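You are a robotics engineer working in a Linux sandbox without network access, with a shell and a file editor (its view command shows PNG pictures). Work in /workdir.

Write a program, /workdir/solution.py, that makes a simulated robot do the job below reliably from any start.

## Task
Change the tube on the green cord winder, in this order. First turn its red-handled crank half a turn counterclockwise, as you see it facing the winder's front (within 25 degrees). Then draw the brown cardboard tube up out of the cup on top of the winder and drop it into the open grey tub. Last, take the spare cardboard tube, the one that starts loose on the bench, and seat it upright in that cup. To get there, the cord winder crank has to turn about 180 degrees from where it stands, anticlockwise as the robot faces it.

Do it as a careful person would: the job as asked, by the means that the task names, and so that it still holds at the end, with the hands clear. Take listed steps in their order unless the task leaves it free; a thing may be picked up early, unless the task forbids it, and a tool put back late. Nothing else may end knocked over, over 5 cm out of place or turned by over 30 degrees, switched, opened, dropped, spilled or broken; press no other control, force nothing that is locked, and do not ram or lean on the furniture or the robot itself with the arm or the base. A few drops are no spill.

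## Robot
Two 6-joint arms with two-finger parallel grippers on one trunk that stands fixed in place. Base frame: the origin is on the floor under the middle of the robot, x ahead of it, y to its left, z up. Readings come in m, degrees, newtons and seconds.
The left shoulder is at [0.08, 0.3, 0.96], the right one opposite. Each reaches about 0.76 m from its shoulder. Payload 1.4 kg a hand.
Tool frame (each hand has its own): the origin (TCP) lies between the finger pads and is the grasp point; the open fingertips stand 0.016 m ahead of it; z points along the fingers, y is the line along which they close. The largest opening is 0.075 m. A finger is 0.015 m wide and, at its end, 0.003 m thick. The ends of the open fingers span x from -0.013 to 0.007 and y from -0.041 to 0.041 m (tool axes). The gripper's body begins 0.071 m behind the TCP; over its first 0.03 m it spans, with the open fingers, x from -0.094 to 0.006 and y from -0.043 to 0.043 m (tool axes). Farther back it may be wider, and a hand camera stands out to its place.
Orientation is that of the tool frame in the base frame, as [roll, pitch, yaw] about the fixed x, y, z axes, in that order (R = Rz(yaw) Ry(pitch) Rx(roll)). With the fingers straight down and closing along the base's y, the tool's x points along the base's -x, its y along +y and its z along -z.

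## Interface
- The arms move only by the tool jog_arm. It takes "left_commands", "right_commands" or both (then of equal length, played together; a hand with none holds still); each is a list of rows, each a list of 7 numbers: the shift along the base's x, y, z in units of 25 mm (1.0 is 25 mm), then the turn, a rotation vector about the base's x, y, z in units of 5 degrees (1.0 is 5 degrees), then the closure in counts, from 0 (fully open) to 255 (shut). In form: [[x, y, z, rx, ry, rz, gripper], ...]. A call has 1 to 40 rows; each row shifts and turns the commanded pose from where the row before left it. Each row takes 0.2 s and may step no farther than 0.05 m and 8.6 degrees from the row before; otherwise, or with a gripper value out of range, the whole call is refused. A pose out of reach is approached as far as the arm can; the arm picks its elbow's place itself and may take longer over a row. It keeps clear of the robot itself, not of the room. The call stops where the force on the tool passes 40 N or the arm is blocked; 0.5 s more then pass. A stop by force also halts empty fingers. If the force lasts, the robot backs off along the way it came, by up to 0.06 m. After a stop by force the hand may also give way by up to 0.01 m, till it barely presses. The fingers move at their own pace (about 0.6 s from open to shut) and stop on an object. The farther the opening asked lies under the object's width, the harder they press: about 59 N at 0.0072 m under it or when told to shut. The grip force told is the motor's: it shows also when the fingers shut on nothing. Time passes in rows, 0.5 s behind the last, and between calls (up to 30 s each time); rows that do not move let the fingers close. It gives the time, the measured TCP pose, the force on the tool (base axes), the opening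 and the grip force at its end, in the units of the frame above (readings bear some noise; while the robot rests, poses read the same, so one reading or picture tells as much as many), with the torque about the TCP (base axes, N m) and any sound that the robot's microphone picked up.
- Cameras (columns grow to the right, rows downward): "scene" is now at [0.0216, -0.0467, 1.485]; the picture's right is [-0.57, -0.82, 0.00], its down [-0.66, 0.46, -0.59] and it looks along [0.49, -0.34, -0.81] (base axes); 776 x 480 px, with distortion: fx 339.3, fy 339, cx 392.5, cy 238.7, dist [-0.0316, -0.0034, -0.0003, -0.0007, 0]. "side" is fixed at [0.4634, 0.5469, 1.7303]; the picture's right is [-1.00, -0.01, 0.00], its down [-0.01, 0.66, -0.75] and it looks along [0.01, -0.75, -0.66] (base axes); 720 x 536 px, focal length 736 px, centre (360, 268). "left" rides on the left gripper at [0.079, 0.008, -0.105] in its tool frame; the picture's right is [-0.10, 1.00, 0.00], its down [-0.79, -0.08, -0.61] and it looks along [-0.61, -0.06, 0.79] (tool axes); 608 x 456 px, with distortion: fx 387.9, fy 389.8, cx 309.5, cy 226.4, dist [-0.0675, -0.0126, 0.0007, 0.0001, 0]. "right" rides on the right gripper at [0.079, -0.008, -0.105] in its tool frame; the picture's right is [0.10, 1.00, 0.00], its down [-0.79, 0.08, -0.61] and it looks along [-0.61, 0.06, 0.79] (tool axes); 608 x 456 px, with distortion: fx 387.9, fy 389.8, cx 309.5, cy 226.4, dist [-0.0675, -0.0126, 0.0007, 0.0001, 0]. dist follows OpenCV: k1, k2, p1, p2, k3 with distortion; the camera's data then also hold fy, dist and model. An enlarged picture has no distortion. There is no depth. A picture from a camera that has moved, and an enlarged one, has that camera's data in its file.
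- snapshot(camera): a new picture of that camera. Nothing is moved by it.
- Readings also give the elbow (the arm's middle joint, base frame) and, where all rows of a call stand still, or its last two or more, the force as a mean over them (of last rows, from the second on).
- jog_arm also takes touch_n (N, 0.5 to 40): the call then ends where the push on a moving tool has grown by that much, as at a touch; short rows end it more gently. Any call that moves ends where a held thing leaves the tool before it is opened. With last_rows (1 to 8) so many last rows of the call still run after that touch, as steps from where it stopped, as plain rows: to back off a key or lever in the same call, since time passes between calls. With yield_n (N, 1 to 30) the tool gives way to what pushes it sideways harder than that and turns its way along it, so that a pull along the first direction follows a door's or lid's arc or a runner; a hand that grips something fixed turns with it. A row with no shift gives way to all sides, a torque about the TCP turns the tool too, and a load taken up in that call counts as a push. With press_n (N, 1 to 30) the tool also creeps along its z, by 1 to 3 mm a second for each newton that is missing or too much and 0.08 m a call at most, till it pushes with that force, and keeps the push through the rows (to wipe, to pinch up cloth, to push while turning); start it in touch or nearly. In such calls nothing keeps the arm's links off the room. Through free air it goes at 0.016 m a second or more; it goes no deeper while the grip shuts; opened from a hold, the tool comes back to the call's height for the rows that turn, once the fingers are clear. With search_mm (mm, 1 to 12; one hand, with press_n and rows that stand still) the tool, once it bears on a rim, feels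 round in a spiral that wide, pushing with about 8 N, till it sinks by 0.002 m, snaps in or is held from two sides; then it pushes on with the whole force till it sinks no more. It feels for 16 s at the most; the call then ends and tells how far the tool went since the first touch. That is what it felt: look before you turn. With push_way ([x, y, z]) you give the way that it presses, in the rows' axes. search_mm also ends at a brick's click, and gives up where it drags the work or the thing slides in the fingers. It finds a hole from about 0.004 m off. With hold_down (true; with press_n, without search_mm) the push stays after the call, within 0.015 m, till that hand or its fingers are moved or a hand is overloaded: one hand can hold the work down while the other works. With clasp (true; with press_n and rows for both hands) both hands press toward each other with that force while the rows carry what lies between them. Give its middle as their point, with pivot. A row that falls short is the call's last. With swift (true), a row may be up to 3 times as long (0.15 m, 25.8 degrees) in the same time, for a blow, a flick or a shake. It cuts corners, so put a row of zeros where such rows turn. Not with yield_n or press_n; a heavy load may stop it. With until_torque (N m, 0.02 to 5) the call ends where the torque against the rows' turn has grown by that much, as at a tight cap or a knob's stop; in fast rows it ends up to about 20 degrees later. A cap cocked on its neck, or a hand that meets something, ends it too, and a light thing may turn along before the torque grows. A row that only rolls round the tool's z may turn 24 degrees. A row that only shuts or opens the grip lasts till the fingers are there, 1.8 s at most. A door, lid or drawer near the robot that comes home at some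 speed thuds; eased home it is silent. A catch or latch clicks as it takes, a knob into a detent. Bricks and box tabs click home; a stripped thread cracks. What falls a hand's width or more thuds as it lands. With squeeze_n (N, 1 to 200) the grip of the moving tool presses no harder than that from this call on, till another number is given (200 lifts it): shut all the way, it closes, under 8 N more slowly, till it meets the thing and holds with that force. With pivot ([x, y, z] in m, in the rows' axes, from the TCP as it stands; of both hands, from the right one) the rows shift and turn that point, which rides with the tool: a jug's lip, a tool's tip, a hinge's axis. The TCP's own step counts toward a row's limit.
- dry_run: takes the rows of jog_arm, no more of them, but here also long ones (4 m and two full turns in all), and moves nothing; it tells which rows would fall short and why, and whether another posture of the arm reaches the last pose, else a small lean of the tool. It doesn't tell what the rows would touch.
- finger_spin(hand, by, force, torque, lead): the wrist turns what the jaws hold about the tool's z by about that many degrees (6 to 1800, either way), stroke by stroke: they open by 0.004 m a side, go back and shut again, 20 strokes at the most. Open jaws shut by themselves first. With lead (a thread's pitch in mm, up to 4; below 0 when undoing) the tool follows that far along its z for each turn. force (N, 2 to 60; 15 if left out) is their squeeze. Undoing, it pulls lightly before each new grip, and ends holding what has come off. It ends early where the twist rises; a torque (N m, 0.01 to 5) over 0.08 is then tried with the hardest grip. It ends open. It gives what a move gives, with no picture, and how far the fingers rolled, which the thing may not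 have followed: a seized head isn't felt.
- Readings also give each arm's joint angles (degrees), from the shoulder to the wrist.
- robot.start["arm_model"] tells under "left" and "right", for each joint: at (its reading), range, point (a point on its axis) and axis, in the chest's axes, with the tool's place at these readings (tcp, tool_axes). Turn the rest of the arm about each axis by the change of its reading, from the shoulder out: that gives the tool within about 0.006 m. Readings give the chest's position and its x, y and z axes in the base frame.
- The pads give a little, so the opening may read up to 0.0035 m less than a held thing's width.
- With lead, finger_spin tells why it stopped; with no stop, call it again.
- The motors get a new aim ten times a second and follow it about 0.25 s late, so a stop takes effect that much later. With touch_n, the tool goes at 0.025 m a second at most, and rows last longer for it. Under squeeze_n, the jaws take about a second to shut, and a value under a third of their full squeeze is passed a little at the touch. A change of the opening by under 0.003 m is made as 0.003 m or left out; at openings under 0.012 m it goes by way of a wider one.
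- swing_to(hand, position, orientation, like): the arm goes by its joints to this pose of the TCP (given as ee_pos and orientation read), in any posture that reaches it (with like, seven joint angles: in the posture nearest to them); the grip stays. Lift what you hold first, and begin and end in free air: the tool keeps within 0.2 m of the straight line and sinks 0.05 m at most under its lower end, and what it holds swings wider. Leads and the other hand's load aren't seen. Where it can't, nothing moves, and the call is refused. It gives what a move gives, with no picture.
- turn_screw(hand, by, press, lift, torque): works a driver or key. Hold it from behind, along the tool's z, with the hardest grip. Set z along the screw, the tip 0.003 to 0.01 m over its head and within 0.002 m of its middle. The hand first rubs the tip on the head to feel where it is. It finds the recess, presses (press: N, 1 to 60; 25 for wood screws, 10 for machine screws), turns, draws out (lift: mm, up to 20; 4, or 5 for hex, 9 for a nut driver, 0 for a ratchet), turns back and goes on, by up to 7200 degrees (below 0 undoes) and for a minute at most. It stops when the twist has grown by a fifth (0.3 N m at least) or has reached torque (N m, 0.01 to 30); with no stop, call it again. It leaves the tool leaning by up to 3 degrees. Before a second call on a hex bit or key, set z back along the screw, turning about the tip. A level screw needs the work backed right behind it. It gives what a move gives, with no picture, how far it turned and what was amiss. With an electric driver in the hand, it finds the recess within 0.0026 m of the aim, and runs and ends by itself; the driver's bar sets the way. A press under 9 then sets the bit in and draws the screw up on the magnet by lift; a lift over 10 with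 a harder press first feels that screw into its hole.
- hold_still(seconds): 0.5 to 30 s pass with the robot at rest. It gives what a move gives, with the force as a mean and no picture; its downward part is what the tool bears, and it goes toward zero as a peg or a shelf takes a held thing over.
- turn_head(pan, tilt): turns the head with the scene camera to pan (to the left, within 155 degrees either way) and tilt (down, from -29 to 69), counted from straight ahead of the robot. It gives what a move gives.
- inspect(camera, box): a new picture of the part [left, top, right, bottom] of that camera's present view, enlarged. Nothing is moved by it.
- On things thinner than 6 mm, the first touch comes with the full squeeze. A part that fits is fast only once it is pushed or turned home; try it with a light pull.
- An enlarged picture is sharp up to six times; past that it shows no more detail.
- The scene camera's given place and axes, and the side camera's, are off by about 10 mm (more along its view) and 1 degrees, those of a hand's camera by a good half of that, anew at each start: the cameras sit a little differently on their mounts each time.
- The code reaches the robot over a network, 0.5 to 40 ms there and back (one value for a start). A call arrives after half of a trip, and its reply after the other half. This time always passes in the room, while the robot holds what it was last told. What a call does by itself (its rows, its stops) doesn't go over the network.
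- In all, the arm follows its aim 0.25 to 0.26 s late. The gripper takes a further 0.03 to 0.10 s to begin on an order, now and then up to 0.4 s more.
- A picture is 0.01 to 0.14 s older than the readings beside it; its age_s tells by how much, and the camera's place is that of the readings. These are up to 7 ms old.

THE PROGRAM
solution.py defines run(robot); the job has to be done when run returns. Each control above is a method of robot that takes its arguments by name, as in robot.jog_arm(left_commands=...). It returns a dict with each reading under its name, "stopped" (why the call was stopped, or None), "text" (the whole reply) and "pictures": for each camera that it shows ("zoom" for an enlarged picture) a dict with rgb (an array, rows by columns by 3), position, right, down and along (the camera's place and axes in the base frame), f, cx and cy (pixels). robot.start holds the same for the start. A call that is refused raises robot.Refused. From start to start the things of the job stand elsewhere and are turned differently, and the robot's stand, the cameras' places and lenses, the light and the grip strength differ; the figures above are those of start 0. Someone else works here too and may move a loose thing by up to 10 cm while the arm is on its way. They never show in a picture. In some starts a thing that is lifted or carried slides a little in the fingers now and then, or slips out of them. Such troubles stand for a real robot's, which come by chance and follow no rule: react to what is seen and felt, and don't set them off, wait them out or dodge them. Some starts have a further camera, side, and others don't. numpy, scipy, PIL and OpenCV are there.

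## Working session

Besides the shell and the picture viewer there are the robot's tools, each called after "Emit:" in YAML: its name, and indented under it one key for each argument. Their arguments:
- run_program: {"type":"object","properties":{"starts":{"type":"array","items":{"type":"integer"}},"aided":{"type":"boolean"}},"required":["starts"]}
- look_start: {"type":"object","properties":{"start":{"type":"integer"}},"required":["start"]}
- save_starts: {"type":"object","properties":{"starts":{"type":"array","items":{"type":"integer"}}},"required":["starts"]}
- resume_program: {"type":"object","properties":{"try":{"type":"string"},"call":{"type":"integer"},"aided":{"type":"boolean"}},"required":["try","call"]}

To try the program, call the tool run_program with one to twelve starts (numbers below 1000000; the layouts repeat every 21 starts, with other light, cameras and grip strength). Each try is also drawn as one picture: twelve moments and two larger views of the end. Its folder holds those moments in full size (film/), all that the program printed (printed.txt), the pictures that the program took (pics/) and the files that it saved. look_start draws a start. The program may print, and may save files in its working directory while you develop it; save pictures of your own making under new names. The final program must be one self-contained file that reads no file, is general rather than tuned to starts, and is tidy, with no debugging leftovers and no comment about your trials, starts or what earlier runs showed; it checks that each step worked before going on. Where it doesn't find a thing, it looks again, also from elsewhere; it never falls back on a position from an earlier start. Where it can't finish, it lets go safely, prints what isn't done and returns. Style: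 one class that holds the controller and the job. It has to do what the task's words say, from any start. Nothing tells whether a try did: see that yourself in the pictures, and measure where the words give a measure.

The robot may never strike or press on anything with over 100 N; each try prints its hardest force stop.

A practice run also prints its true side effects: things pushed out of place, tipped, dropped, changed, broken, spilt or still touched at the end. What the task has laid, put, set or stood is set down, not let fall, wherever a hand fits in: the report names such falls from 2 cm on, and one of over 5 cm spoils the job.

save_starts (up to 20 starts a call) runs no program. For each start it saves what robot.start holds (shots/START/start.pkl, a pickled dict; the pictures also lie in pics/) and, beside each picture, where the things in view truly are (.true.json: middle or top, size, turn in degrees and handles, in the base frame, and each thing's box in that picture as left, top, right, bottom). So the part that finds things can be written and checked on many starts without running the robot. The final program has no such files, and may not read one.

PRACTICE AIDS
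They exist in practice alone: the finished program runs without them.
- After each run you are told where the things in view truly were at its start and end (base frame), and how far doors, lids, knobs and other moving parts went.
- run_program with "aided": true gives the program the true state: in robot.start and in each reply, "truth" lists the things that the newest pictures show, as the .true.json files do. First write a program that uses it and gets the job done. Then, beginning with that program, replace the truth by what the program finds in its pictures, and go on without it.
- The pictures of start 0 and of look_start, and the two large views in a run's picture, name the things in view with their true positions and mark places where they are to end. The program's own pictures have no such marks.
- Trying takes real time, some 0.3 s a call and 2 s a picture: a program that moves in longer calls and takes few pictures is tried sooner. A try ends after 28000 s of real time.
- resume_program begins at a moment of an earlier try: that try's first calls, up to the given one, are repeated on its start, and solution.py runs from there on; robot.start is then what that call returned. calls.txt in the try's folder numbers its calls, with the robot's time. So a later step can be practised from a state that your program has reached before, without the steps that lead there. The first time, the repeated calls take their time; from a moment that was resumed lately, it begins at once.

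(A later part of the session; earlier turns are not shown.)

```bash
cd /workdir && sed -n 1040,1363p solution.py
```

```text
    def plan_route(self, start, goal):
        """The shortest of some detours that keeps clear of things; None if none does.

        They lead up and back, or by way of a hub near the shoulder where the wrist is free to turn.
        """
        solids = hand_solids(self.hand, max(self.gap(), self.opening[self.hand]))
        if self.held is not None:
            solids.append(tube_solid(self.held)[::4])
        points, boxes = np.vstack(solids), self.obstacles()
        ends = list(zip((start[0], goal[0]), self.rooms(self.hand, (start, goal), points, boxes, ENOUGH)))

        def cost(route):
            corners = np.array([pose[0] for pose in route])
            overhang = np.maximum(self.bench_front + 0.03 - corners[:, 0], 0).sum()
            return norm(np.diff(corners, axis=0), axis=1).sum() + 5 * overhang * (self.held is not None)

        heights = (0, 0.04, 0.08, 0.13, 0.19)
        routes = [[start, shifted(start, UP * rise - back * forward(start[1])),
                   shifted(goal, UP * fall - before * forward(goal[1])), goal]
                  for rise, fall, back, before in itertools.product(heights, heights, (0, 0.05, 0.11), (0, 0.05, 0.11))]
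        heading = self.heading_to(goal[0], self.hand)
        hub = self.shoulder(self.hand) + 0.32 * level(heading) + UP * 0.03
        routes += [[start, shifted(start, UP * rise), (hub, start[1]), (hub, tool_axes(heading, 60)), (hub, goal[1]),
                    shifted(goal, UP * fall), goal] for rise, fall in itertools.product(heights, heights)]
        best, least_lack = None, 0.012
        for route in sorted(routes, key=cost):
            lack = 0.0
            for pose in (pose for leg in zip(route, route[1:]) for pose in between(*leg, 0.02, 8)):
                needed = min(ROOMY, *(room + 0.2 * norm(pose[0] - end) for end, room in ends)) - 0.003
                lack = max(lack, needed - next(self.rooms(self.hand, [pose], points, boxes, ENOUGH)))
                if lack >= least_lack:
                    break
            else:
                best, least_lack = route[1:], lack
                if lack == 0:
                    break
        return best

    # --------------------------------------------------------------------------------------- looking

    def find_winder(self):
        """Lay the map on the winder, turning the head until it shows."""
        for pan in (0, -35, 35):
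            self.head = np.zeros(3), np.eye(3)
            self.aim_head(pan)
            guess = guess_winder(self.wide_view)
            if guess is None:
                continue
            self.head = -guess[0] @ guess[1], guess[1].T
            self.aim_head(pan)
            if self.register_head():
                shift, axes = self.head
                camera = self.wide_view["origin"]
                self.facing = turn(UP * bearing(axes[0]))
                self.origin = (camera - shift) @ axes - self.facing @ camera
                self.twist = dict.fromkeys(SIDES, self.facing)
                self.near_hand = "left" if self.origin[1] > 0 else "right"
                return
        raise RuntimeError("the winder is not to be seen")

    def aim_head(self, pan):
        self.reading = self.robot.turn_head(pan=pan, tilt=45)
        self.wide_view = self.head_view()

    def register_head(self):
        """Correct the head camera's pose by the winder's outline; False if that doesn't fit."""
        view = self.head_view(np.array([0.03, 0, 0.085]), 0.17)
        before = view["origin"], view["axes"]
        if not register(view):
            return False
        change = view["axes"] @ before[1].T
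        self.head = view["origin"] + change @ (self.head[0] - before[0]), change @ self.head[1]
        self.wide_view.update(origin=view["origin"], axes=change @ self.wide_view["axes"])
        return True

    def head_view(self, centre=None, radius=None):
        """The head camera's view in the map, enlarged round a point, with the working arm masked."""
        if centre is None:
            picture = self.robot.snapshot(camera="scene")["pictures"]["scene"]
        else:
            size = np.array(self.wide_view["hidden"].shape[::-1])
            half = size / size[1] * radius * pixels_per_metre(self.wide_view, centre)
            half = np.minimum(half, size / 2)
            middle = np.clip(project(self.wide_view, centre)[0], half, size - half)
            box = [int(edge) for edge in np.r_[middle - half, middle + half]]
            picture = self.robot.inspect(camera="scene", box=box)["pictures"]["zoom"]
        view = make_view(picture)
        view["origin"], view["axes"] = placed(view["origin"], *self.head), self.head[1] @ view["axes"]
        posture = arm_posture(self.hand, *self.read_pose(self.hand))
        if self.tub is not None and posture:
            pose = self.pose()
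            solids = [placed(solid, *pose) for solid in hand_solids(self.hand, self.gap())]
            solids += arm_solids((posture[0] - self.origin) @ self.facing)
            view["hidden"] = grown(silhouette(view, *solids), 0.002 * pixels_per_metre(view, pose[0]))
        return view

    def hand_view(self, close=True):
        """The working hand's view in the map, with its fingers masked."""
        view = make_view(self.robot.snapshot(camera=self.hand)["pictures"][self.hand], close)
        (position, axes), pose = self.read_pose(self.hand), self.pose()
        camera = (view["origin"] - position) @ axes + self.mount.get(self.hand, 0)
        view["origin"], view["axes"] = placed(camera, *pose), pose[1] @ axes.T @ view["axes"]
        view["hidden"] = grown(silhouette(view, *(placed(finger, *pose) for finger in fingers(self.gap()))), 2)
        return view

    def calibrate_hand(self):
        """Find how far the parked hand's camera sits from its given place, by the fingertips.

        Of two pictures at different dips, only the fingers are dark in both.
        """
        views = []
        for dip in (25, 12):
            self.follow([self.to_map(park_pose(self.hand, dip))])
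            views.append(self.hand_view())
        light = cv2.GaussianBlur(np.max([view["rgb"].mean(axis=2) for view in views], axis=0), (0, 0), 0.8)
        view, pose = views[-1], self.pose()
        tips = placed(np.array([[0.006, side * (self.gap() / 2 + 0.002), 0.0155] for side in (-1, 1)]), *pose)
        lines = [sight_line(view, find_fingertip(light, pixel)) for pixel in project(view, tips)]
        across = [np.eye(3) - np.outer(line, line) for line in lines]
        offset = np.linalg.solve(sum(across), sum(part @ (tip - view["origin"]) for part, tip in zip(across, tips)))
        self.mount[self.hand] = offset @ pose[1] if norm(offset) < 0.025 else np.zeros(3)

    def bench_views(self):
        """Views of the bench: from the head, then with the head turned, then from each hand."""
        middle = np.array([0.03, 0.08, 0.03])
        if self.held is not None:
            yield self.head_view(middle, 0.28)
        self.park()
        yield self.head_view(middle, 0.28)
        for side in (1, -1, 0):
            self.aim_head(bearing(self.origin) + 12 + 20 * side)
            if self.register_head():
                yield self.head_view(middle + [0, 0.25 * side, 0], 0.36)
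        for hand in SIDES if self.held is None else ():
            self.use(hand)
            parked = self.to_map(park_pose(hand))
            self.follow([(parked[0] - UP * 0.03, tool_axes(0.55 * bearing(middle - parked[0]), 50))])
            view = self.hand_view(close=False)
            self.follow([parked])
            if register(view):
                yield view

    def survey(self):
        """Find the crank's angle, the tub and the tubes afresh."""
        for view in self.bench_views():
            if self.bench_front is None:
                self.bench_front = find_bench_front(view)
            if self.held is not None:
                view["hidden"] |= grown(silhouette(view, tube_solid(self.held_tube())), 8)
            region = block([self.bench_front, -0.55, 0], [0.36, 0.7, 0])
            crank, tub = find_crank(view), find_tub(view, region)
            if crank is None or tub is None:
                continue
            middle = 0 if self.crank_goal is None else self.crank_goal - 90
            self.crank, self.tub, self.bench_view = middle + (crank - middle + 180) % 360 - 180, tub, view
            if self.identify_tubes(view, region):
                return
        raise RuntimeError("the crank, the tub or a tube is not to be seen")

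    def identify_tubes(self, view, region):
        """Tell the tubes in view apart by where each was last; False if one is not accounted for."""
        def moved(name, tube):
            return 0.1 if self.tubes[name] is None else norm(tube[0] - self.tubes[name][0])

        names = [name for name in self.tubes if name != self.held_name]
        found = find_tubes(view, region, self.tub)
        if "old" in names and len(found) < len(names) and all(moved("old", tube) > 0.03 for tube in found):
            if shows_tube_in_tub(view, self.tub) or within_tub(self.tub, self.tubes["old"][0]):
                names.remove("old")
                del self.tubes["old"]
        orders = list(itertools.permutations(found, len(names)))
        if orders:
            self.tubes.update(zip(names, min(orders, key=lambda order: sum(map(moved, names, order)))))
        return bool(orders)

    def align(self, parts, window):
        """Correct where the hand is in the map by what its camera sees of some parts; False if it can't."""
        view, pose = self.hand_view(), self.pose()
        shift, spin, quality = find_near(view, parts, pose[0], window, 3 if len(parts) > 1 else 1.5)
        if quality < 0.5 or norm(shift) > window:
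            return False
        self.origin = self.origin + self.facing @ (shift @ turn(spin))
        self.twist[self.hand] = self.twist[self.hand] @ turn(spin)
        return True

    def align_on_crank(self, window):
        if not self.align(winder_parts(self.crank), window):
            raise RuntimeError("the crank is not where it was")

    def align_on_tube(self, tube, window):
        """Go on without the hand's camera only where a second look from the head has found the tube again."""
        if not self.align([tube_part(tube)], window) and norm(tube[0] - self.missed_at) > 0.005:
            self.missed_at = tube[0]
            raise RuntimeError("the tube is not where it was")

    def check_held(self):
        """Measure how the tube sits in the fingers; gives how far its foot has moved in them."""
        view, pose, before = self.hand_view(), self.pose(), self.held
        for tilt in (0, 15, -15, 30, -30):
            tube = tube_from_tool([turn([0, tilt, 0]) @ part for part in before], pose)
            shift, spin, quality = find_near(view, [tube_part(tube)], tube[0], 0.016, 3)
            if quality > 0.65:
                self.held = tube_in_tool((tube[0] + shift, turn(spin) @ tube[1]), pose)
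                break
        return norm(foot_of(self.held) - foot_of(before))

    def sight_held(self, view):
        """Correct where the hand is in the map by where the head camera sees the held tube."""
        tube = self.held_tube()
        shift, _, quality = fit_pose(view, [tube_part(tube)], foot_of(tube), [0.004, 0.004, 0.0005, 1.5, 1.5, 0],
                                     reaches=(20, 14, 9, 6, 4, 3, 3))
        if quality > 0.5:
            self.origin = self.origin - self.facing @ shift

    # ---------------------------------------------------------------------------------------- moving

    def read_pose(self, hand):
        axes = Rotation.from_euler("xyz", self.reading[hand + "_orientation"], degrees=True).as_matrix()
        return np.array(self.reading[hand + "_ee_pos"], float), axes

    def to_base(self, pose, hand):
        return self.origin + self.facing @ pose[0], self.twist[hand] @ pose[1]

    def to_map(self, pose):
        return (pose[0] - self.origin) @ self.facing, self.twist[self.hand].T @ pose[1]

    def pose(self):
        return self.to_map(self.read_pose(self.hand))

    def gap(self):
        return self.reading[self.hand + "_finger_gap"]

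    def held_tube(self):
        return tube_from_tool(self.held, self.pose())

    def use(self, hand):
        if hand != self.hand:
            self.park()
            self.hand = hand
        if hand not in self.mount:
            self.calibrate_hand()

    def park(self):
        goal = self.to_map(park_pose(self.hand))
        if norm(goal[0] - self.pose()[0]) > 0.03:
            self.travel(goal)

    def travel(self, goal):
        route = self.plan_route(self.pose(), goal)
        if route is None:
            raise RuntimeError("there is no clear way for the hand")
        self.follow(route)
        self.lag = max(self.lag, norm(self.pose()[0] - goal[0]))

    def back_out(self):
        """Leave the work by the way that was noted on going in."""
        if self.way_out is not None:
            if self.held is None and self.opening[self.hand] == 0:
                self.release(AJAR)
            way_out, self.way_out = self.way_out, None
            self.follow([way_out], 0.012)

    def creep(self, goal, across=0.0015, upright=0.003, step=0.007, point=np.zeros(3)):
        """Take a point of the tool straight to near a goal, in short moves that are each aimed anew.

        It ends early where the tool bears on something, and so trails its command more than in free air.
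        """
        start = placed(point, *self.pose())
        aims = np.linspace(start, goal, int(norm(goal - start) / step) + 2)[1:]
        for aim in [*aims, goal, goal, goal]:
            pose, command = self.pose(), self.to_map(self.command[self.hand])
            position, push = placed(point, *pose), np.minimum(command[0] - pose[0], [np.inf, np.inf, 0])
            if norm((goal - position) / [across, across, upright]) < 1 or norm(push) > self.lag + 0.012:
                return
            self.follow([shifted(command, aim - position)])

    def follow(self, poses, step=0.025):
        """Move the tool along straight lines through poses of the map."""
        steps, last = [], self.command[self.hand]
        for goal in poses:
            for pose in between(last, self.to_base(goal, self.hand), step, 6):
                if norm(pose[0] - last[0]) > 1e-5 or norm(turn_between(last[1], pose[1])) > 1e-3:
                    steps.append(pose)
                    last = pose
        for first in range(0, len(steps), 40):
            self.jog(steps[first:first + 40])

    def grip(self, squeeze, width, what):
        self.opening[self.hand] = 0
        self.jog([self.command[self.hand]] * 3, squeeze_n=squeeze)
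        if abs(self.gap() - width) > 0.006:
            raise RuntimeError(f"the fingers did not close on {what}")

    def release(self, opening):
        self.forget_held()
        self.opening[self.hand] = WIDE if self.gap() > opening else opening
        self.jog([self.command[self.hand]] * 2)

    def forget_held(self):
        if self.held is not None:
            self.tubes[self.held_name] = self.held_tube()
            self.held_name = self.held = None

    def jog(self, steps, **options):
        """Send one call of rows through poses of the base frame, and see how it went."""
        closure = round(255 * (1 - self.opening[self.hand] / WIDE))
        rows = [[*((after[0] - before[0]) / 0.025).tolist(), *(turn_between(before[1], after[1]) / 5).tolist(), closure]
                for before, after in zip([self.command[self.hand], *steps], steps)]
        self.reading = self.robot.jog_arm(**{self.hand + "_commands": rows}, **options)
        stopped = self.reading["stopped"]
        short = "out of reach" in self.reading["text"] and not np.allclose(np.array(rows)[:, :6], 0)
        self.command[self.hand] = self.read_pose(self.hand) if stopped or short else steps[-1]
        if self.held is not None and (stopped or self.gap() < 0.024):
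            self.reading = self.robot.hold_still(seconds=1.5)
            if self.gap() < 0.02:
                self.forget_held()
                raise RuntimeError("the tube slipped out of the fingers")
        if stopped or norm(self.command[self.hand][0] - steps[-1][0]) > 0.012:
            raise RuntimeError(stopped or "the arm fell short")


def run(robot):
    TubeChange(robot).run()
```

```bash
cd /workdir && python3 - <<'E'
import ast,re
s=open('solution.py').read()
t=ast.parse(s)
names=[]
for n in ast.walk(t):
    if isinstance(n,(ast.FunctionDef,ast.ClassDef)): names.append(n.name)
for n in t.body:
    if isinstance(n,ast.Assign):
        for x in ast.walk(n.targets[0]):
            if isinstance(x,ast.Name): names.append(x.id)
for nm in set(names):
    c=len(re.findall(r'\b'+nm+r'\b',s))
    if c<2: print('unused',nm)
for a in set(re.findall(r'self\.(\w+)',s)):
    if len(re.findall(r'\b'+a+r'\b',s))<2: print('attr once',a)
print(max(map(len,s.splitlines())))
print([l for l in s.splitlines() if 'open(' in l or 'truth' in l or 'imwrite' in l])
print([21*(12345+997*L)+L for L in range(21)])
E
```

```text
unused __init__
120
[]
[259245, 280183, 301121, 322059, 342997, 363935, 384873, 405811, 426749, 447687, 468625, 489563, 510501, 531439, 552377, 573315, 594253, 615191, 636129, 657067, 678005]
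```

Emit:
run_program:
  starts: [259245,280183,301121,322059,342997,363935,384873,405811,426749,447687,468625]

```text
start 259245: the program ran to its end; ended at 131 s after 101 calls; force stops 0; side effects: none; picture: runs/017_start259245/film.png
truly, at the start (base frame, m): cord winder crank middle [0.511, -0.25, 0.997], turned to -0.0 degrees (shut 0.0, open 360.0); cardboard core middle [0.59, -0.25, 1.051], turned 180.0 degrees; tag tub middle [0.655, -0.072, 0.89], turned 109.0 degrees; cardboard core middle [0.548, -0.084, 0.895], turned -82.0 degrees; cord winder cup seat top [0.59, -0.25, 1.015], turned -90.0 degrees; cord winder cup middle [0.59, -0.25, 1.021], turned to -0.0 degrees (shut 0.0, open 360.0); bare screen middle [0.7, 0.3, 0.871], turned -90.0 degrees; cone of draw cord middle [0.716, -0.25, 0.933], turned -180.0 degrees; ticket printer clear key middle [0.699, -0.589, 0.928], slid to -0.0 (shut 0.0, open 0.002); ticket printer seven key middle [0.713, -0.589, 0.941], slid to -0.0 (shut 0.0, open 0.002); ticket printer zero key middle [0.699, -0.61, 0.928], slid to -0.0 (shut 0.0, open 0.002); ticket printer four key middle [0.727, -0.589, 0.954], slid to -0.0 (shut 0.0, open 0.002); ticket printer eight key middle [0.713, -0.61, 0.941], slid to -0.0 (shut 0.0, open 0.002); ticket printer ok key middle [0.699, -0.631, 0.928], slid to -0.0 (shut 0.0, open 0.002)
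truly, at the end (base frame, m): cord winder crank middle [0.511, -0.25, 0.933], turned to -179.4 degrees (shut 0.0, open 360.0); cardboard core middle [0.656, -0.072, 0.899], turned 20.0 degrees; tag tub middle [0.655, -0.072, 0.89], turned 109.0 degrees; cardboard core middle [0.589, -0.25, 1.051], turned -101.0 degrees; cord winder cup seat top [0.59, -0.25, 1.015], turned 92.0 degrees; cord winder cup middle [0.59, -0.25, 1.021], turned to -538.2 degrees (shut 0.0, open 360.0)
truly, parts that move: cord winder crank turns from 0 (shut) to 360 (open) degrees: -0 at the start, -179.4 to -0 on the way, -179.4 at the end; cord winder cup turns from 0 (shut) to 360 (open) degrees: -0 at the start, -538.2 to -0 on the way, -538.2 at the end; ticket printer clear key slides from 0 (shut) to 2 (open) mm: -0 at the start, -0 to -0 on the way, -0 at the end; ticket printer seven key slides from 0 (shut) to 2 (open) mm: -0 at the start, -0 to -0 on the way, -0 at the end; ticket printer zero key slides from 0 (shut) to 2 (open) mm: -0 at the start, -0 to -0 on the way, -0 at the end; ticket printer four key slides from 0 (shut) to 2 (open) mm: -0 at the start, -0 to -0 on the way, -0 at the end; ticket printer eight key slides from 0 (shut) to 2 (open) mm: -0 at the start, -0 to -0 on the way, -0 at the end; ticket printer ok key slides from 0 (shut) to 2 (open) mm: -0 at the start, -0 to -0 on the way, -0 at the end
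Done: drawing the arms back
Done: finding the things
Done: turning the crank
Done: dropping the old tube into the tub
Done: seating the spare tube

start 280183: the program ran to its end; ended at 132 s after 102 calls; force stops 0; side effects: none; picture: runs/017_start280183/film.png
truly, at the start (base frame, m): cord winder crank middle [0.511, -0.25, 0.997], turned to -0.0 degrees (shut 0.0, open 360.0); cardboard core middle [0.59, -0.25, 1.051], turned 180.0 degrees; tag tub middle [0.667, 0.034, 0.89], turned 99.0 degrees; cardboard core middle [0.471, -0.146, 0.895], turned -84.0 degrees; cord winder cup seat top [0.59, -0.25, 1.015], turned -90.0 degrees; cord winder cup middle [0.59, -0.25, 1.021], turned to -0.0 degrees (shut 0.0, open 360.0); bare screen middle [0.7, 0.3, 0.871], turned -90.0 degrees; cone of draw cord middle [0.77, -0.25, 0.933], turned 180.0 degrees; ticket printer clear key middle [0.699, -0.589, 0.928], slid to -0.0 (shut 0.0, open 0.002); ticket printer seven key middle [0.713, -0.589, 0.941], slid to -0.0 (shut 0.0, open 0.002); ticket printer zero key middle [0.699, -0.61, 0.928], slid to -0.0 (shut 0.0, open 0.002); ticket printer four key middle [0.727, -0.589, 0.954], slid to -0.0 (shut 0.0, open 0.002); ticket printer eight key middle [0.713, -0.61, 0.941], slid to -0.0 (shut 0.0, open 0.002)
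truly, at the end (base frame, m): cord winder crank middle [0.511, -0.249, 0.933], turned to -178.5 degrees (shut 0.0, open 360.0); cardboard core middle [0.676, 0.044, 0.899], turned 27.0 degrees; tag tub middle [0.667, 0.034, 0.89], turned 99.0 degrees; cardboard core middle [0.591, -0.25, 1.051], turned -99.0 degrees; cord winder cup seat top [0.59, -0.25, 1.015], turned 95.0 degrees; cord winder cup middle [0.59, -0.25, 1.021], turned to -535.5 degrees (shut 0.0, open 360.0)
truly, parts that move: cord winder crank turns from 0 (shut) to 360 (open) degrees: -0 at the start, -178.5 to -0 on the way, -178.5 at the end; cord winder cup turns from 0 (shut) to 360 (open) degrees: -0 at the start, -535.5 to -0 on the way, -535.5 at the end; ticket printer clear key slides from 0 (shut) to 2 (open) mm: -0 at the start, -0 to -0 on the way, -0 at the end; ticket printer seven key slides from 0 (shut) to 2 (open) mm: -0 at the start, -0 to -0 on the way, -0 at the end; ticket printer zero key slides from 0 (shut) to 2 (open) mm: -0 at the start, -0 to -0 on the way, -0 at the end; ticket printer four key slides from 0 (shut) to 2 (open) mm: -0 at the start, -0 to -0 on the way, -0 at the end; ticket printer eight key slides from 0 (shut) to 2 (open) mm: -0 at the start, -0 to -0 on the way, -0 at the end; ticket printer one key slides from 0 (shut) to 2 (open) mm: -0 at the start, -0 to -0 on the way, -0 at the end
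Done: drawing the arms back
Done: finding the things
Done: turning the crank
Done: dropping the old tube into the tub
Done: seating the spare tube

start 301121: the program ran to its end; ended at 226 s after 176 calls; force stops 0; side effects: none; picture: runs/017_start301121/film.png
truly, at the start (base frame, m): cord winder crank middle [0.611, -0.1, 0.997], turned to -0.0 degrees (shut 0.0, open 360.0); cardboard core middle [0.69, -0.1, 1.051], turned 180.0 degrees; tag tub middle [0.632, 0.199, 0.89], turned -156.0 degrees; cardboard core middle [0.568, -0.023, 0.895], turned -56.0 degrees; cord winder cup seat top [0.69, -0.1, 1.015], turned -90.0 degrees; cord winder cup middle [0.69, -0.1, 1.021], turned to -0.0 degrees (shut 0.0, open 360.0); ticket printer clear key middle [0.799, -0.439, 0.928], slid to -0.0 (shut 0.0, open 0.002); bare screen middle [0.8, 0.45, 0.871], turned -90.0 degrees; ticket printer zero key middle [0.799, -0.46, 0.928], slid to -0.0 (shut 0.0, open 0.002); ticket printer seven key middle [0.813, -0.439, 0.941], slid to -0.0 (shut 0.0, open 0.002); ticket printer ok key middle [0.799, -0.481, 0.928], slid to -0.0 (shut 0.0, open 0.002); ticket printer eight key middle [0.813, -0.46, 0.941], slid to -0.0 (shut 0.0, open 0.002)
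truly, at the end (base frame, m): cord winder crank middle [0.611, -0.099, 0.933], turned to -177.5 degrees (shut 0.0, open 360.0); cardboard core middle [0.616, 0.181, 0.899], turned 25.0 degrees; tag tub middle [0.632, 0.199, 0.89], turned -156.0 degrees; cardboard core middle [0.688, -0.099, 1.051], turned -18.0 degrees; cord winder cup seat top [0.69, -0.1, 1.015], turned 98.0 degrees
truly, parts that move: cord winder crank turns from 0 (shut) to 360 (open) degrees: -0 at the start, -177.5 to -0 on the way, -177.5 at the end; cord winder cup turns from 0 (shut) to 360 (open) degrees: -0 at the start, -532.6 to -0 on the way, -532.4 at the end; ticket printer clear key slides from 0 (shut) to 2 (open) mm: -0 at the start, -0 to -0 on the way, -0 at the end; ticket printer zero key slides from 0 (shut) to 2 (open) mm: -0 at the start, -0 to -0 on the way, -0 at the end; ticket printer seven key slides from 0 (shut) to 2 (open) mm: -0 at the start, -0 to -0 on the way, -0 at the end; ticket printer ok key slides from 0 (shut) to 2 (open) mm: -0 at the start, -0 to -0 on the way, -0 at the end; ticket printer eight key slides from 0 (shut) to 2 (open) mm: -0 at the start, -0 to -0 on the way, -0 at the end; ticket printer four key slides from 0 (shut) to 2 (open) mm: -0 at the start, -0 to -0 on the way, -0 at the end
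Done: drawing the arms back
Done: finding the things
Done: turning the crank
Done: dropping the old tube into the tub
Done: seating the spare tube

start 322059: the program ran to its end; ended at 144 s after 109 calls; force stops 0; side effects: none; picture: runs/017_start322059/film.png
truly, at the start (base frame, m): cord winder crank middle [0.561, -0.25, 0.997], turned to -0.0 degrees (shut 0.0, open 360.0); cardboard core middle [0.64, -0.25, 1.051], turned 180.0 degrees; tag tub middle [0.7, 0.065, 0.89], turned -154.0 degrees; cardboard core middle [0.631, -0.121, 0.895], turned 40.0 degrees; cord winder cup seat top [0.64, -0.25, 1.015], turned -90.0 degrees; cord winder cup middle [0.64, -0.25, 1.021], turned to -0.0 degrees (shut 0.0, open 360.0); bare screen middle [0.75, 0.3, 0.871], turned -90.0 degrees; cone of draw cord middle [0.79, -0.274, 0.933], turned 180.0 degrees
truly, at the end (base frame, m): cord winder crank middle [0.561, -0.251, 0.933], turned to -181.1 degrees (shut 0.0, open 360.0); cardboard core middle [0.715, 0.073, 0.899], turned 20.0 degrees; tag tub middle [0.7, 0.065, 0.89], turned -154.0 degrees; cardboard core middle [0.64, -0.251, 1.051], turned 49.0 degrees; cord winder cup seat top [0.64, -0.25, 1.015], turned 87.0 degrees; cord winder cup middle [0.64, -0.25, 1.021], turned to -543.2 degrees (shut 0.0, open 360.0)
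truly, parts that move: cord winder crank turns from 0 (shut) to 360 (open) degrees: -0 at the start, -181.1 to 0.2 on the way, -181.1 at the end; cord winder cup turns from 0 (shut) to 360 (open) degrees: -0 at the start, -543.2 to 0.5 on the way, -543.2 at the end; ticket printer clear key slides from 0 (shut) to 2 (open) mm: -0 at the start, -0 to -0 on the way, -0 at the end; ticket printer seven key slides from 0 (shut) to 2 (open) mm: -0 at the start, -0 to -0 on the way, -0 at the end; ticket printer four key slides from 0 (shut) to 2 (open) mm: -0 at the start, -0 to -0 on the way, -0 at the end; ticket printer one key slides from 0 (shut) to 2 (open) mm: -0 at the start, -0 to -0 on the way, -0 at the end; ticket printer zero key slides from 0 (shut) to 2 (open) mm: -0 at the start, -0 to -0 on the way, -0 at the end; ticket printer eight key slides from 0 (shut) to 2 (open) mm: -0 at the start, -0 to -0 on the way, -0 at the end
Done: drawing the arms back
Done: finding the things
Done: turning the crank
Done: dropping the old tube into the tub
Done: seating the spare tube

start 342997: the program ran to its end; ended at 176 s after 137 calls; force stops 0; side effects: none; picture: runs/017_start342997/film.png
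truly, at the start (base frame, m): cord winder crank middle [0.561, -0.15, 0.997], turned to -0.0 degrees (shut 0.0, open 360.0); cardboard core middle [0.64, -0.15, 1.051], turned 180.0 degrees; tag tub middle [0.695, 0.127, 0.89], turned 114.0 degrees; cardboard core middle [0.595, -0.004, 0.895], turned -99.0 degrees; cord winder cup seat top [0.64, -0.15, 1.015], turned -90.0 degrees; cord winder cup middle [0.64, -0.15, 1.021], turned to -0.0 degrees (shut 0.0, open 360.0); bare screen middle [0.75, 0.4, 0.871], turned -90.0 degrees; ticket printer clear key middle [0.749, -0.489, 0.928], slid to -0.0 (shut 0.0, open 0.002); ticket printer zero key middle [0.749, -0.51, 0.928], slid to -0.0 (shut 0.0, open 0.002); ticket printer seven key middle [0.763, -0.489, 0.941], slid to -0.0 (shut 0.0, open 0.002); ticket printer ok key middle [0.749, -0.531, 0.928], slid to -0.0 (shut 0.0, open 0.002); ticket printer eight key middle [0.763, -0.51, 0.941], slid to -0.0 (shut 0.0, open 0.002); ticket printer four key middle [0.777, -0.489, 0.954], slid to -0.0 (shut 0.0, open 0.002); cone of draw cord middle [0.79, -0.121, 0.933], turned 180.0 degrees; ticket printer nine key middle [0.763, -0.531, 0.941], slid to -0.0 (shut 0.0, open 0.002); ticket printer five key middle [0.777, -0.51, 0.954], slid to -0.0 (shut 0.0, open 0.002)
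truly, at the end (base frame, m): cord winder crank middle [0.561, -0.151, 0.933], turned to -181.7 degrees (shut 0.0, open 360.0); cardboard core middle [0.7, 0.12, 0.899], turned 6.0 degrees; tag tub middle [0.695, 0.127, 0.89], turned 114.0 degrees; cardboard core middle [0.64, -0.15, 1.051], turned -114.0 degrees; cord winder cup seat top [0.64, -0.15, 1.015], turned 85.0 degrees; cord winder cup middle [0.64, -0.15, 1.021], turned to -545.2 degrees (shut 0.0, open 360.0)
truly, parts that move: cord winder crank turns from 0 (shut) to 360 (open) degrees: -0 at the start, -181.7 to -0 on the way, -181.7 at the end; cord winder cup turns from 0 (shut) to 360 (open) degrees: -0 at the start, -545.2 to -0 on the way, -545.2 at the end; ticket printer clear key slides from 0 (shut) to 2 (open) mm: -0 at the start, -0 to -0 on the way, -0 at the end; ticket printer zero key slides from 0 (shut) to 2 (open) mm: -0 at the start, -0 to -0 on the way, -0 at the end; ticket printer seven key slides from 0 (shut) to 2 (open) mm: -0 at the start, -0 to -0 on the way, -0 at the end; ticket printer ok key slides from 0 (shut) to 2 (open) mm: -0 at the start, -0 to -0 on the way, -0 at the end; ticket printer eight key slides from 0 (shut) to 2 (open) mm: -0 at the start, -0 to -0 on the way, -0 at the end; ticket printer four key slides from 0 (shut) to 2 (open) mm: -0 at the start, -0 to -0 on the way, -0 at the end
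Done: drawing the arms back
Done: finding the things
Done: turning the crank
Done: dropping the old tube into the tub
Done: seating the spare tube

start 363935: the program ran to its end; ended at 139 s after 108 calls; force stops 0; side effects: none; picture: runs/017_start363935/film.png
truly, at the start (base frame, m): cord winder crank middle [0.511, -0.2, 0.997], turned to -0.0 degrees (shut 0.0, open 360.0); cardboard core middle [0.59, -0.2, 1.051], turned 180.0 degrees; tag tub middle [0.664, 0.086, 0.89], turned 170.0 degrees; cardboard core middle [0.545, -0.063, 0.895], turned -160.0 degrees; cord winder cup seat top [0.59, -0.2, 1.015], turned -90.0 degrees; cord winder cup middle [0.59, -0.2, 1.021], turned to -0.0 degrees (shut 0.0, open 360.0); bare screen middle [0.7, 0.35, 0.871], turned -90.0 degrees; cone of draw cord middle [0.74, -0.146, 0.932], turned 180.0 degrees; ticket printer four key middle [0.727, -0.539, 0.954], slid to -0.0 (shut 0.0, open 0.002); ticket printer five key middle [0.727, -0.56, 0.954], slid to -0.0 (shut 0.0, open 0.002); ticket printer nine key middle [0.713, -0.581, 0.941], slid to -0.0 (shut 0.0, open 0.002); ticket printer one key middle [0.741, -0.539, 0.967], slid to -0.0 (shut 0.0, open 0.002); ticket printer six key middle [0.727, -0.581, 0.954], slid to -0.0 (shut 0.0, open 0.002); ticket printer two key middle [0.741, -0.56, 0.967], slid to -0.0 (shut 0.0, open 0.002); ticket printer three key middle [0.741, -0.581, 0.967], slid to -0.0 (shut 0.0, open 0.002)
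truly, at the end (base frame, m): cord winder crank middle [0.511, -0.199, 0.933], turned to -178.9 degrees (shut 0.0, open 360.0); cardboard core middle [0.684, 0.096, 0.899], turned 21.0 degrees; tag tub middle [0.664, 0.086, 0.89], turned 170.0 degrees; cardboard core middle [0.59, -0.2, 1.051], turned -170.0 degrees; cord winder cup seat top [0.59, -0.2, 1.015], turned 93.0 degrees; cord winder cup middle [0.59, -0.2, 1.021], turned to -536.8 degrees (shut 0.0, open 360.0); ticket printer clear key middle [0.699, -0.539, 0.928], slid to -0.0 (shut 0.0, open 0.002); ticket printer zero key middle [0.699, -0.56, 0.928], slid to -0.0 (shut 0.0, open 0.002); ticket printer seven key middle [0.713, -0.539, 0.941], slid to -0.0 (shut 0.0, open 0.002); ticket printer ok key middle [0.699, -0.581, 0.928], slid to -0.0 (shut 0.0, open 0.002); ticket printer eight key middle [0.713, -0.56, 0.941], slid to -0.0 (shut 0.0, open 0.002)
truly, parts that move: cord winder crank turns from 0 (shut) to 360 (open) degrees: -0 at the start, -178.9 to -0 on the way, -178.9 at the end; cord winder cup turns from 0 (shut) to 360 (open) degrees: -0 at the start, -536.8 to -0 on the way, -536.8 at the end; ticket printer four key slides from 0 (shut) to 2 (open) mm: -0 at the start, -0 to -0 on the way, -0 at the end; ticket printer five key slides from 0 (shut) to 2 (open) mm: -0 at the start, -0 to -0 on the way, -0 at the end; ticket printer nine key slides from 0 (shut) to 2 (open) mm: -0 at the start, -0 to -0 on the way, -0 at the end; ticket printer one key slides from 0 (shut) to 2 (open) mm: -0 at the start, -0 to -0 on the way, -0 at the end; ticket printer six key slides from 0 (shut) to 2 (open) mm: -0 at the start, -0 to -0 on the way, -0 at the end; ticket printer two key slides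 from 0 (shut) to 2 (open) mm: -0 at the start, -0 to -0 on the way, -0 at the end
Done: drawing the arms back
Done: finding the things
Done: turning the crank
Done: dropping the old tube into the tub
Done: seating the spare tube

start 384873: the program ran to its end; ended at 141 s after 104 calls; force stops 0; side effects: none; picture: runs/017_start384873/film.png
truly, at the start (base frame, m): cord winder crank middle [0.561, -0.15, 0.997], turned to -0.0 degrees (shut 0.0, open 360.0); cardboard core middle [0.64, -0.15, 1.051], turned 180.0 degrees; tag tub middle [0.566, 0.153, 0.89], turned 51.0 degrees; cardboard core middle [0.66, 0.009, 0.895], turned -178.0 degrees; cord winder cup seat top [0.64, -0.15, 1.015], turned -90.0 degrees; cord winder cup middle [0.64, -0.15, 1.021], turned to -0.0 degrees (shut 0.0, open 360.0); bare screen middle [0.75, 0.4, 0.871], turned -90.0 degrees; ticket printer clear key middle [0.749, -0.489, 0.928], slid to -0.0 (shut 0.0, open 0.002); ticket printer zero key middle [0.749, -0.51, 0.928], slid to -0.0 (shut 0.0, open 0.002); ticket printer seven key middle [0.763, -0.489, 0.941], slid to -0.0 (shut 0.0, open 0.002); ticket printer ok key middle [0.749, -0.531, 0.928], slid to -0.0 (shut 0.0, open 0.002); ticket printer eight key middle [0.763, -0.51, 0.941], slid to -0.0 (shut 0.0, open 0.002); ticket printer four key middle [0.777, -0.489, 0.954], slid to -0.0 (shut 0.0, open 0.002); ticket printer nine key middle [0.763, -0.531, 0.941], slid to -0.0 (shut 0.0, open 0.002); ticket printer five key middle [0.777, -0.51, 0.954], slid to -0.0 (shut 0.0, open 0.002); cone of draw cord middle [0.79, -0.095, 0.932], turned -180.0 degrees
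truly, at the end (base frame, m): cord winder crank middle [0.561, -0.151, 0.933], turned to -181.3 degrees (shut 0.0, open 360.0); cardboard core middle [0.563, 0.158, 0.899], turned 22.0 degrees; tag tub middle [0.566, 0.153, 0.89], turned 51.0 degrees; cardboard core middle [0.642, -0.151, 1.051], turned 179.0 degrees; cord winder cup seat top [0.64, -0.15, 1.015], turned 86.0 degrees
truly, parts that move: cord winder crank turns from 0 (shut) to 360 (open) degrees: -0 at the start, -181.6 to -0 on the way, -181.3 at the end; cord winder cup turns from 0 (shut) to 360 (open) degrees: -0 at the start, -544.8 to -0 on the way, -544 at the end; ticket printer clear key slides from 0 (shut) to 2 (open) mm: -0 at the start, -0 to -0 on the way, -0 at the end; ticket printer zero key slides from 0 (shut) to 2 (open) mm: -0 at the start, -0 to -0 on the way, -0 at the end; ticket printer seven key slides from 0 (shut) to 2 (open) mm: -0 at the start, -0 to -0 on the way, -0 at the end; ticket printer ok key slides from 0 (shut) to 2 (open) mm: -0 at the start, -0 to -0 on the way, -0 at the end; ticket printer eight key slides from 0 (shut) to 2 (open) mm: -0 at the start, -0 to -0 on the way, -0 at the end; ticket printer four key slides from 0 (shut) to 2 (open) mm: -0 at the start, -0 to -0 on the way, -0 at the end
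Done: drawing the arms back
Done: finding the things
Done: turning the crank
Done: dropping the old tube into the tub
Done: seating the spare tube

start 405811: the program ran to its end; ended at 141 s after 111 calls; force stops 0; side effects: none; picture: runs/017_start405811/film.png
truly, at the start (base frame, m): cord winder crank middle [0.511, -0.2, 0.997], turned to -0.0 degrees (shut 0.0, open 360.0); cardboard core middle [0.59, -0.2, 1.051], turned 180.0 degrees; tag tub middle [0.657, 0.092, 0.89], turned 34.0 degrees; cardboard core middle [0.466, -0.047, 0.895], turned 99.0 degrees; cord winder cup seat top [0.59, -0.2, 1.015], turned -90.0 degrees; cord winder cup middle [0.59, -0.2, 1.021], turned to -0.0 degrees (shut 0.0, open 360.0); bare screen middle [0.7, 0.35, 0.871], turned -90.0 degrees; cone of draw cord middle [0.74, -0.151, 0.933], turned 180.0 degrees; ticket printer clear key middle [0.699, -0.539, 0.928], slid to -0.0 (shut 0.0, open 0.002); ticket printer seven key middle [0.713, -0.539, 0.941], slid to -0.0 (shut 0.0, open 0.002); ticket printer zero key middle [0.699, -0.56, 0.928], slid to -0.0 (shut 0.0, open 0.002); ticket printer eight key middle [0.713, -0.56, 0.941], slid to -0.0 (shut 0.0, open 0.002); ticket printer four key middle [0.727, -0.539, 0.954], slid to -0.0 (shut 0.0, open 0.002); ticket printer ok key middle [0.699, -0.581, 0.928], slid to -0.0 (shut 0.0, open 0.002); ticket printer five key middle [0.727, -0.56, 0.954], slid to -0.0 (shut 0.0, open 0.002); ticket printer nine key middle [0.713, -0.581, 0.941], slid to -0.0 (shut 0.0, open 0.002)
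truly, at the end (base frame, m): cord winder crank middle [0.511, -0.199, 0.933], turned to -178.3 degrees (shut 0.0, open 360.0); cardboard core middle [0.655, 0.089, 0.899], turned 27.0 degrees; tag tub middle [0.657, 0.092, 0.89], turned 34.0 degrees; cardboard core middle [0.591, -0.199, 1.051], turned 78.0 degrees; cord winder cup seat top [0.59, -0.2, 1.015], turned 95.0 degrees; cord winder cup middle [0.59, -0.2, 1.021], turned to -534.9 degrees (shut 0.0, open 360.0); ticket printer clear key middle [0.699, -0.539, 0.928], slid to -0.0 (shut 0.0, open 0.002); ticket printer zero key middle [0.699, -0.56, 0.928], slid to -0.0 (shut 0.0, open 0.002); ticket printer seven key middle [0.713, -0.539, 0.941], slid to -0.0 (shut 0.0, open 0.002)
truly, parts that move: cord winder crank turns from 0 (shut) to 360 (open) degrees: -0 at the start, -178.3 to -0 on the way, -178.3 at the end; cord winder cup turns from 0 (shut) to 360 (open) degrees: -0 at the start, -534.9 to -0 on the way, -534.9 at the end; ticket printer clear key slides from 0 (shut) to 2 (open) mm: -0 at the start, -0 to -0 on the way, -0 at the end; ticket printer seven key slides from 0 (shut) to 2 (open) mm: -0 at the start, -0 to -0 on the way, -0 at the end; ticket printer zero key slides from 0 (shut) to 2 (open) mm: -0 at the start, -0 to -0 on the way, -0 at the end; ticket printer eight key slides from 0 (shut) to 2 (open) mm: -0 at the start, -0 to -0 on the way, -0 at the end; ticket printer four key slides from 0 (shut) to 2 (open) mm: -0 at the start, -0 to -0 on the way, -0 at the end; ticket printer ok key slides from 0 (shut) to 2 (open) mm: -0 at the start, -0 to -0 on the way, -0 at the end
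Done: drawing the arms back
Done: finding the things
Done: turning the crank
Done: dropping the old tube into the tub
Done: seating the spare tube

start 426749: the program ran to its end; ended at 182 s after 143 calls; force stops 0; side effects: none; picture: runs/017_start426749/film.png
truly, at the start (base frame, m): cord winder crank middle [0.561, -0.15, 0.997], turned to -0.0 degrees (shut 0.0, open 360.0); cardboard core middle [0.637, -0.154, 1.051], turned 8.0 degrees; tag tub middle [0.689, 0.166, 0.89], turned -23.0 degrees; cardboard core middle [0.53, 0.012, 0.895], turned -167.0 degrees; cord winder cup seat top [0.64, -0.15, 1.015], turned -90.0 degrees; cord winder cup middle [0.64, -0.15, 1.021], turned to -0.0 degrees (shut 0.0, open 360.0); bare screen middle [0.75, 0.4, 0.871], turned -90.0 degrees; ticket printer clear key middle [0.749, -0.489, 0.928], slid to -0.0 (shut 0.0, open 0.002); ticket printer zero key middle [0.749, -0.51, 0.928], slid to -0.0 (shut 0.0, open 0.002); ticket printer seven key middle [0.763, -0.489, 0.941], slid to -0.0 (shut 0.0, open 0.002); ticket printer ok key middle [0.749, -0.531, 0.928], slid to -0.0 (shut 0.0, open 0.002); ticket printer eight key middle [0.763, -0.51, 0.941], slid to -0.0 (shut 0.0, open 0.002); ticket printer four key middle [0.777, -0.489, 0.954], slid to -0.0 (shut 0.0, open 0.002); ticket printer nine key middle [0.763, -0.531, 0.941], slid to -0.0 (shut 0.0, open 0.002); ticket printer five key middle [0.777, -0.51, 0.954], slid to -0.0 (shut 0.0, open 0.002); cone of draw cord middle [0.811, -0.15, 0.933], turned 180.0 degrees
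truly, at the end (base frame, m): cord winder crank middle [0.561, -0.149, 0.933], turned to -178.2 degrees (shut 0.0, open 360.0); cardboard core middle [0.689, 0.165, 0.899], turned -146.0 degrees; tag tub middle [0.689, 0.166, 0.89], turned -23.0 degrees; cardboard core middle [0.642, -0.15, 1.051], turned 175.0 degrees; cord winder cup seat top [0.64, -0.15, 1.015], turned 96.0 degrees
truly, parts that move: cord winder crank turns from 0 (shut) to 360 (open) degrees: -0 at the start, -178.3 to -0 on the way, -178.2 at the end; cord winder cup turns from 0 (shut) to 360 (open) degrees: -0 at the start, -534.8 to -0 on the way, -534.5 at the end; ticket printer clear key slides from 0 (shut) to 2 (open) mm: -0 at the start, -0 to -0 on the way, -0 at the end; ticket printer zero key slides from 0 (shut) to 2 (open) mm: -0 at the start, -0 to -0 on the way, -0 at the end; ticket printer seven key slides from 0 (shut) to 2 (open) mm: -0 at the start, -0 to -0 on the way, -0 at the end; ticket printer ok key slides from 0 (shut) to 2 (open) mm: -0 at the start, -0 to -0 on the way, -0 at the end; ticket printer eight key slides from 0 (shut) to 2 (open) mm: -0 at the start, -0 to -0 on the way, -0 at the end; ticket printer four key slides from 0 (shut) to 2 (open) mm: -0 at the start, -0 to -0 on the way, -0 at the end
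Done: drawing the arms back
Done: finding the things
Done: turning the crank
Done: dropping the old tube into the tub
Done: seating the spare tube

start 447687: the program ran to its end; ended at 190 s after 143 calls; force stops 0; side effects: none; picture: runs/017_start447687/film.png
truly, at the start (base frame, m): cord winder crank middle [0.561, -0.2, 0.997], turned to -0.0 degrees (shut 0.0, open 360.0); cardboard core middle [0.64, -0.2, 1.051], turned 180.0 degrees; tag tub middle [0.747, 0.086, 0.89], turned 119.0 degrees; cardboard core middle [0.707, -0.051, 0.895], turned 17.0 degrees; cord winder cup seat top [0.64, -0.2, 1.015], turned -90.0 degrees; cord winder cup middle [0.64, -0.2, 1.021], turned to -0.0 degrees (shut 0.0, open 360.0); bare screen middle [0.75, 0.35, 0.871], turned -90.0 degrees; cone of draw cord middle [0.79, -0.178, 0.933], turned -180.0 degrees; ticket printer clear key middle [0.749, -0.539, 0.928], slid to -0.0 (shut 0.0, open 0.002); ticket printer zero key middle [0.749, -0.56, 0.928], slid to -0.0 (shut 0.0, open 0.002); ticket printer seven key middle [0.763, -0.539, 0.941], slid to -0.0 (shut 0.0, open 0.002)
truly, at the end (base frame, m): cord winder crank middle [0.561, -0.2, 0.933], turned to -180.8 degrees (shut 0.0, open 360.0); cardboard core middle [0.729, 0.089, 0.899], turned 32.0 degrees; tag tub middle [0.747, 0.086, 0.89], turned 118.0 degrees; cardboard core middle [0.641, -0.2, 1.051], turned 21.0 degrees; cord winder cup seat top [0.64, -0.2, 1.015], turned 88.0 degrees; cord winder cup middle [0.64, -0.2, 1.021], turned to -542.5 degrees (shut 0.0, open 360.0)
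truly, parts that move: cord winder crank turns from 0 (shut) to 360 (open) degrees: -0 at the start, -181 to -0 on the way, -180.8 at the end; cord winder cup turns from 0 (shut) to 360 (open) degrees: -0 at the start, -542.9 to -0 on the way, -542.5 at the end; ticket printer clear key slides from 0 (shut) to 2 (open) mm: -0 at the start, -0 to -0 on the way, -0 at the end; ticket printer zero key slides from 0 (shut) to 2 (open) mm: -0 at the start, -0 to -0 on the way, -0 at the end; ticket printer seven key slides from 0 (shut) to 2 (open) mm: -0 at the start, -0 to -0 on the way, -0 at the end; ticket printer four key slides from 0 (shut) to 2 (open) mm: -0 at the start, -0 to -0 on the way, -0 at the end; ticket printer one key slides from 0 (shut) to 2 (open) mm: -0 at the start, -0 to -0 on the way, -0 at the end; ticket printer eight key slides from 0 (shut) to 2 (open) mm: -0 at the start, -0 to -0 on the way, -0 at the end
Done: drawing the arms back
Done: finding the things
Done: turning the crank
Done: dropping the old tube into the tub
Done: seating the spare tube

start 468625: the program ran to its end; ended at 185 s after 145 calls; force stops 0; side effects: none; picture: runs/017_start468625/film.png
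truly, at the start (base frame, m): cord winder crank middle [0.561, -0.15, 0.997], turned to -0.0 degrees (shut 0.0, open 360.0); cardboard core middle [0.64, -0.15, 1.051], turned 180.0 degrees; tag tub middle [0.716, 0.111, 0.89], turned -174.0 degrees; cardboard core middle [0.543, -0.049, 0.895], turned 113.0 degrees; cord winder cup seat top [0.64, -0.15, 1.015], turned -90.0 degrees; cord winder cup middle [0.64, -0.15, 1.021], turned to -0.0 degrees (shut 0.0, open 360.0); bare screen middle [0.75, 0.4, 0.871], turned -90.0 degrees; cone of draw cord middle [0.761, -0.15, 0.933], turned -180.0 degrees; ticket printer clear key middle [0.749, -0.489, 0.928], slid to -0.0 (shut 0.0, open 0.002); ticket printer zero key middle [0.749, -0.51, 0.928], slid to -0.0 (shut 0.0, open 0.002); ticket printer seven key middle [0.763, -0.489, 0.941], slid to -0.0 (shut 0.0, open 0.002); ticket printer ok key middle [0.749, -0.531, 0.928], slid to -0.0 (shut 0.0, open 0.002); ticket printer eight key middle [0.763, -0.51, 0.941], slid to -0.0 (shut 0.0, open 0.002); ticket printer four key middle [0.777, -0.489, 0.954], slid to -0.0 (shut 0.0, open 0.002); ticket printer nine key middle [0.763, -0.531, 0.941], slid to -0.0 (shut 0.0, open 0.002); ticket printer five key middle [0.777, -0.51, 0.954], slid to -0.0 (shut 0.0, open 0.002)
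truly, at the end (base frame, m): cord winder crank middle [0.561, -0.149, 0.933], turned to -177.5 degrees (shut 0.0, open 360.0); cardboard core middle [0.691, 0.085, 0.879], turned -58.0 degrees; tag tub middle [0.716, 0.111, 0.89], turned -174.0 degrees; cardboard core middle [0.64, -0.15, 1.051], turned 106.0 degrees; cord winder cup seat top [0.64, -0.15, 1.015], turned 98.0 degrees; cord winder cup middle [0.64, -0.15, 1.021], turned to -532.4 degrees (shut 0.0, open 360.0)
truly, parts that move: cord winder crank turns from 0 (shut) to 360 (open) degrees: -0 at the start, -177.5 to 0.1 on the way, -177.5 at the end; cord winder cup turns from 0 (shut) to 360 (open) degrees: -0 at the start, -532.4 to 0.4 on the way, -532.4 at the end; ticket printer clear key slides from 0 (shut) to 2 (open) mm: -0 at the start, -0 to -0 on the way, -0 at the end; ticket printer zero key slides from 0 (shut) to 2 (open) mm: -0 at the start, -0 to -0 on the way, -0 at the end; ticket printer seven key slides from 0 (shut) to 2 (open) mm: -0 at the start, -0 to -0 on the way, -0 at the end; ticket printer ok key slides from 0 (shut) to 2 (open) mm: -0 at the start, -0 to -0 on the way, -0 at the end; ticket printer eight key slides from 0 (shut) to 2 (open) mm: -0 at the start, -0 to -0 on the way, -0 at the end; ticket printer four key slides from 0 (shut) to 2 (open) mm: -0 at the start, -0 to -0 on the way, -0 at the end
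Done: drawing the arms back
Done: finding the things
Done: turning the crank
Done: dropping the old tube into the tub
Done: seating the spare tube
```

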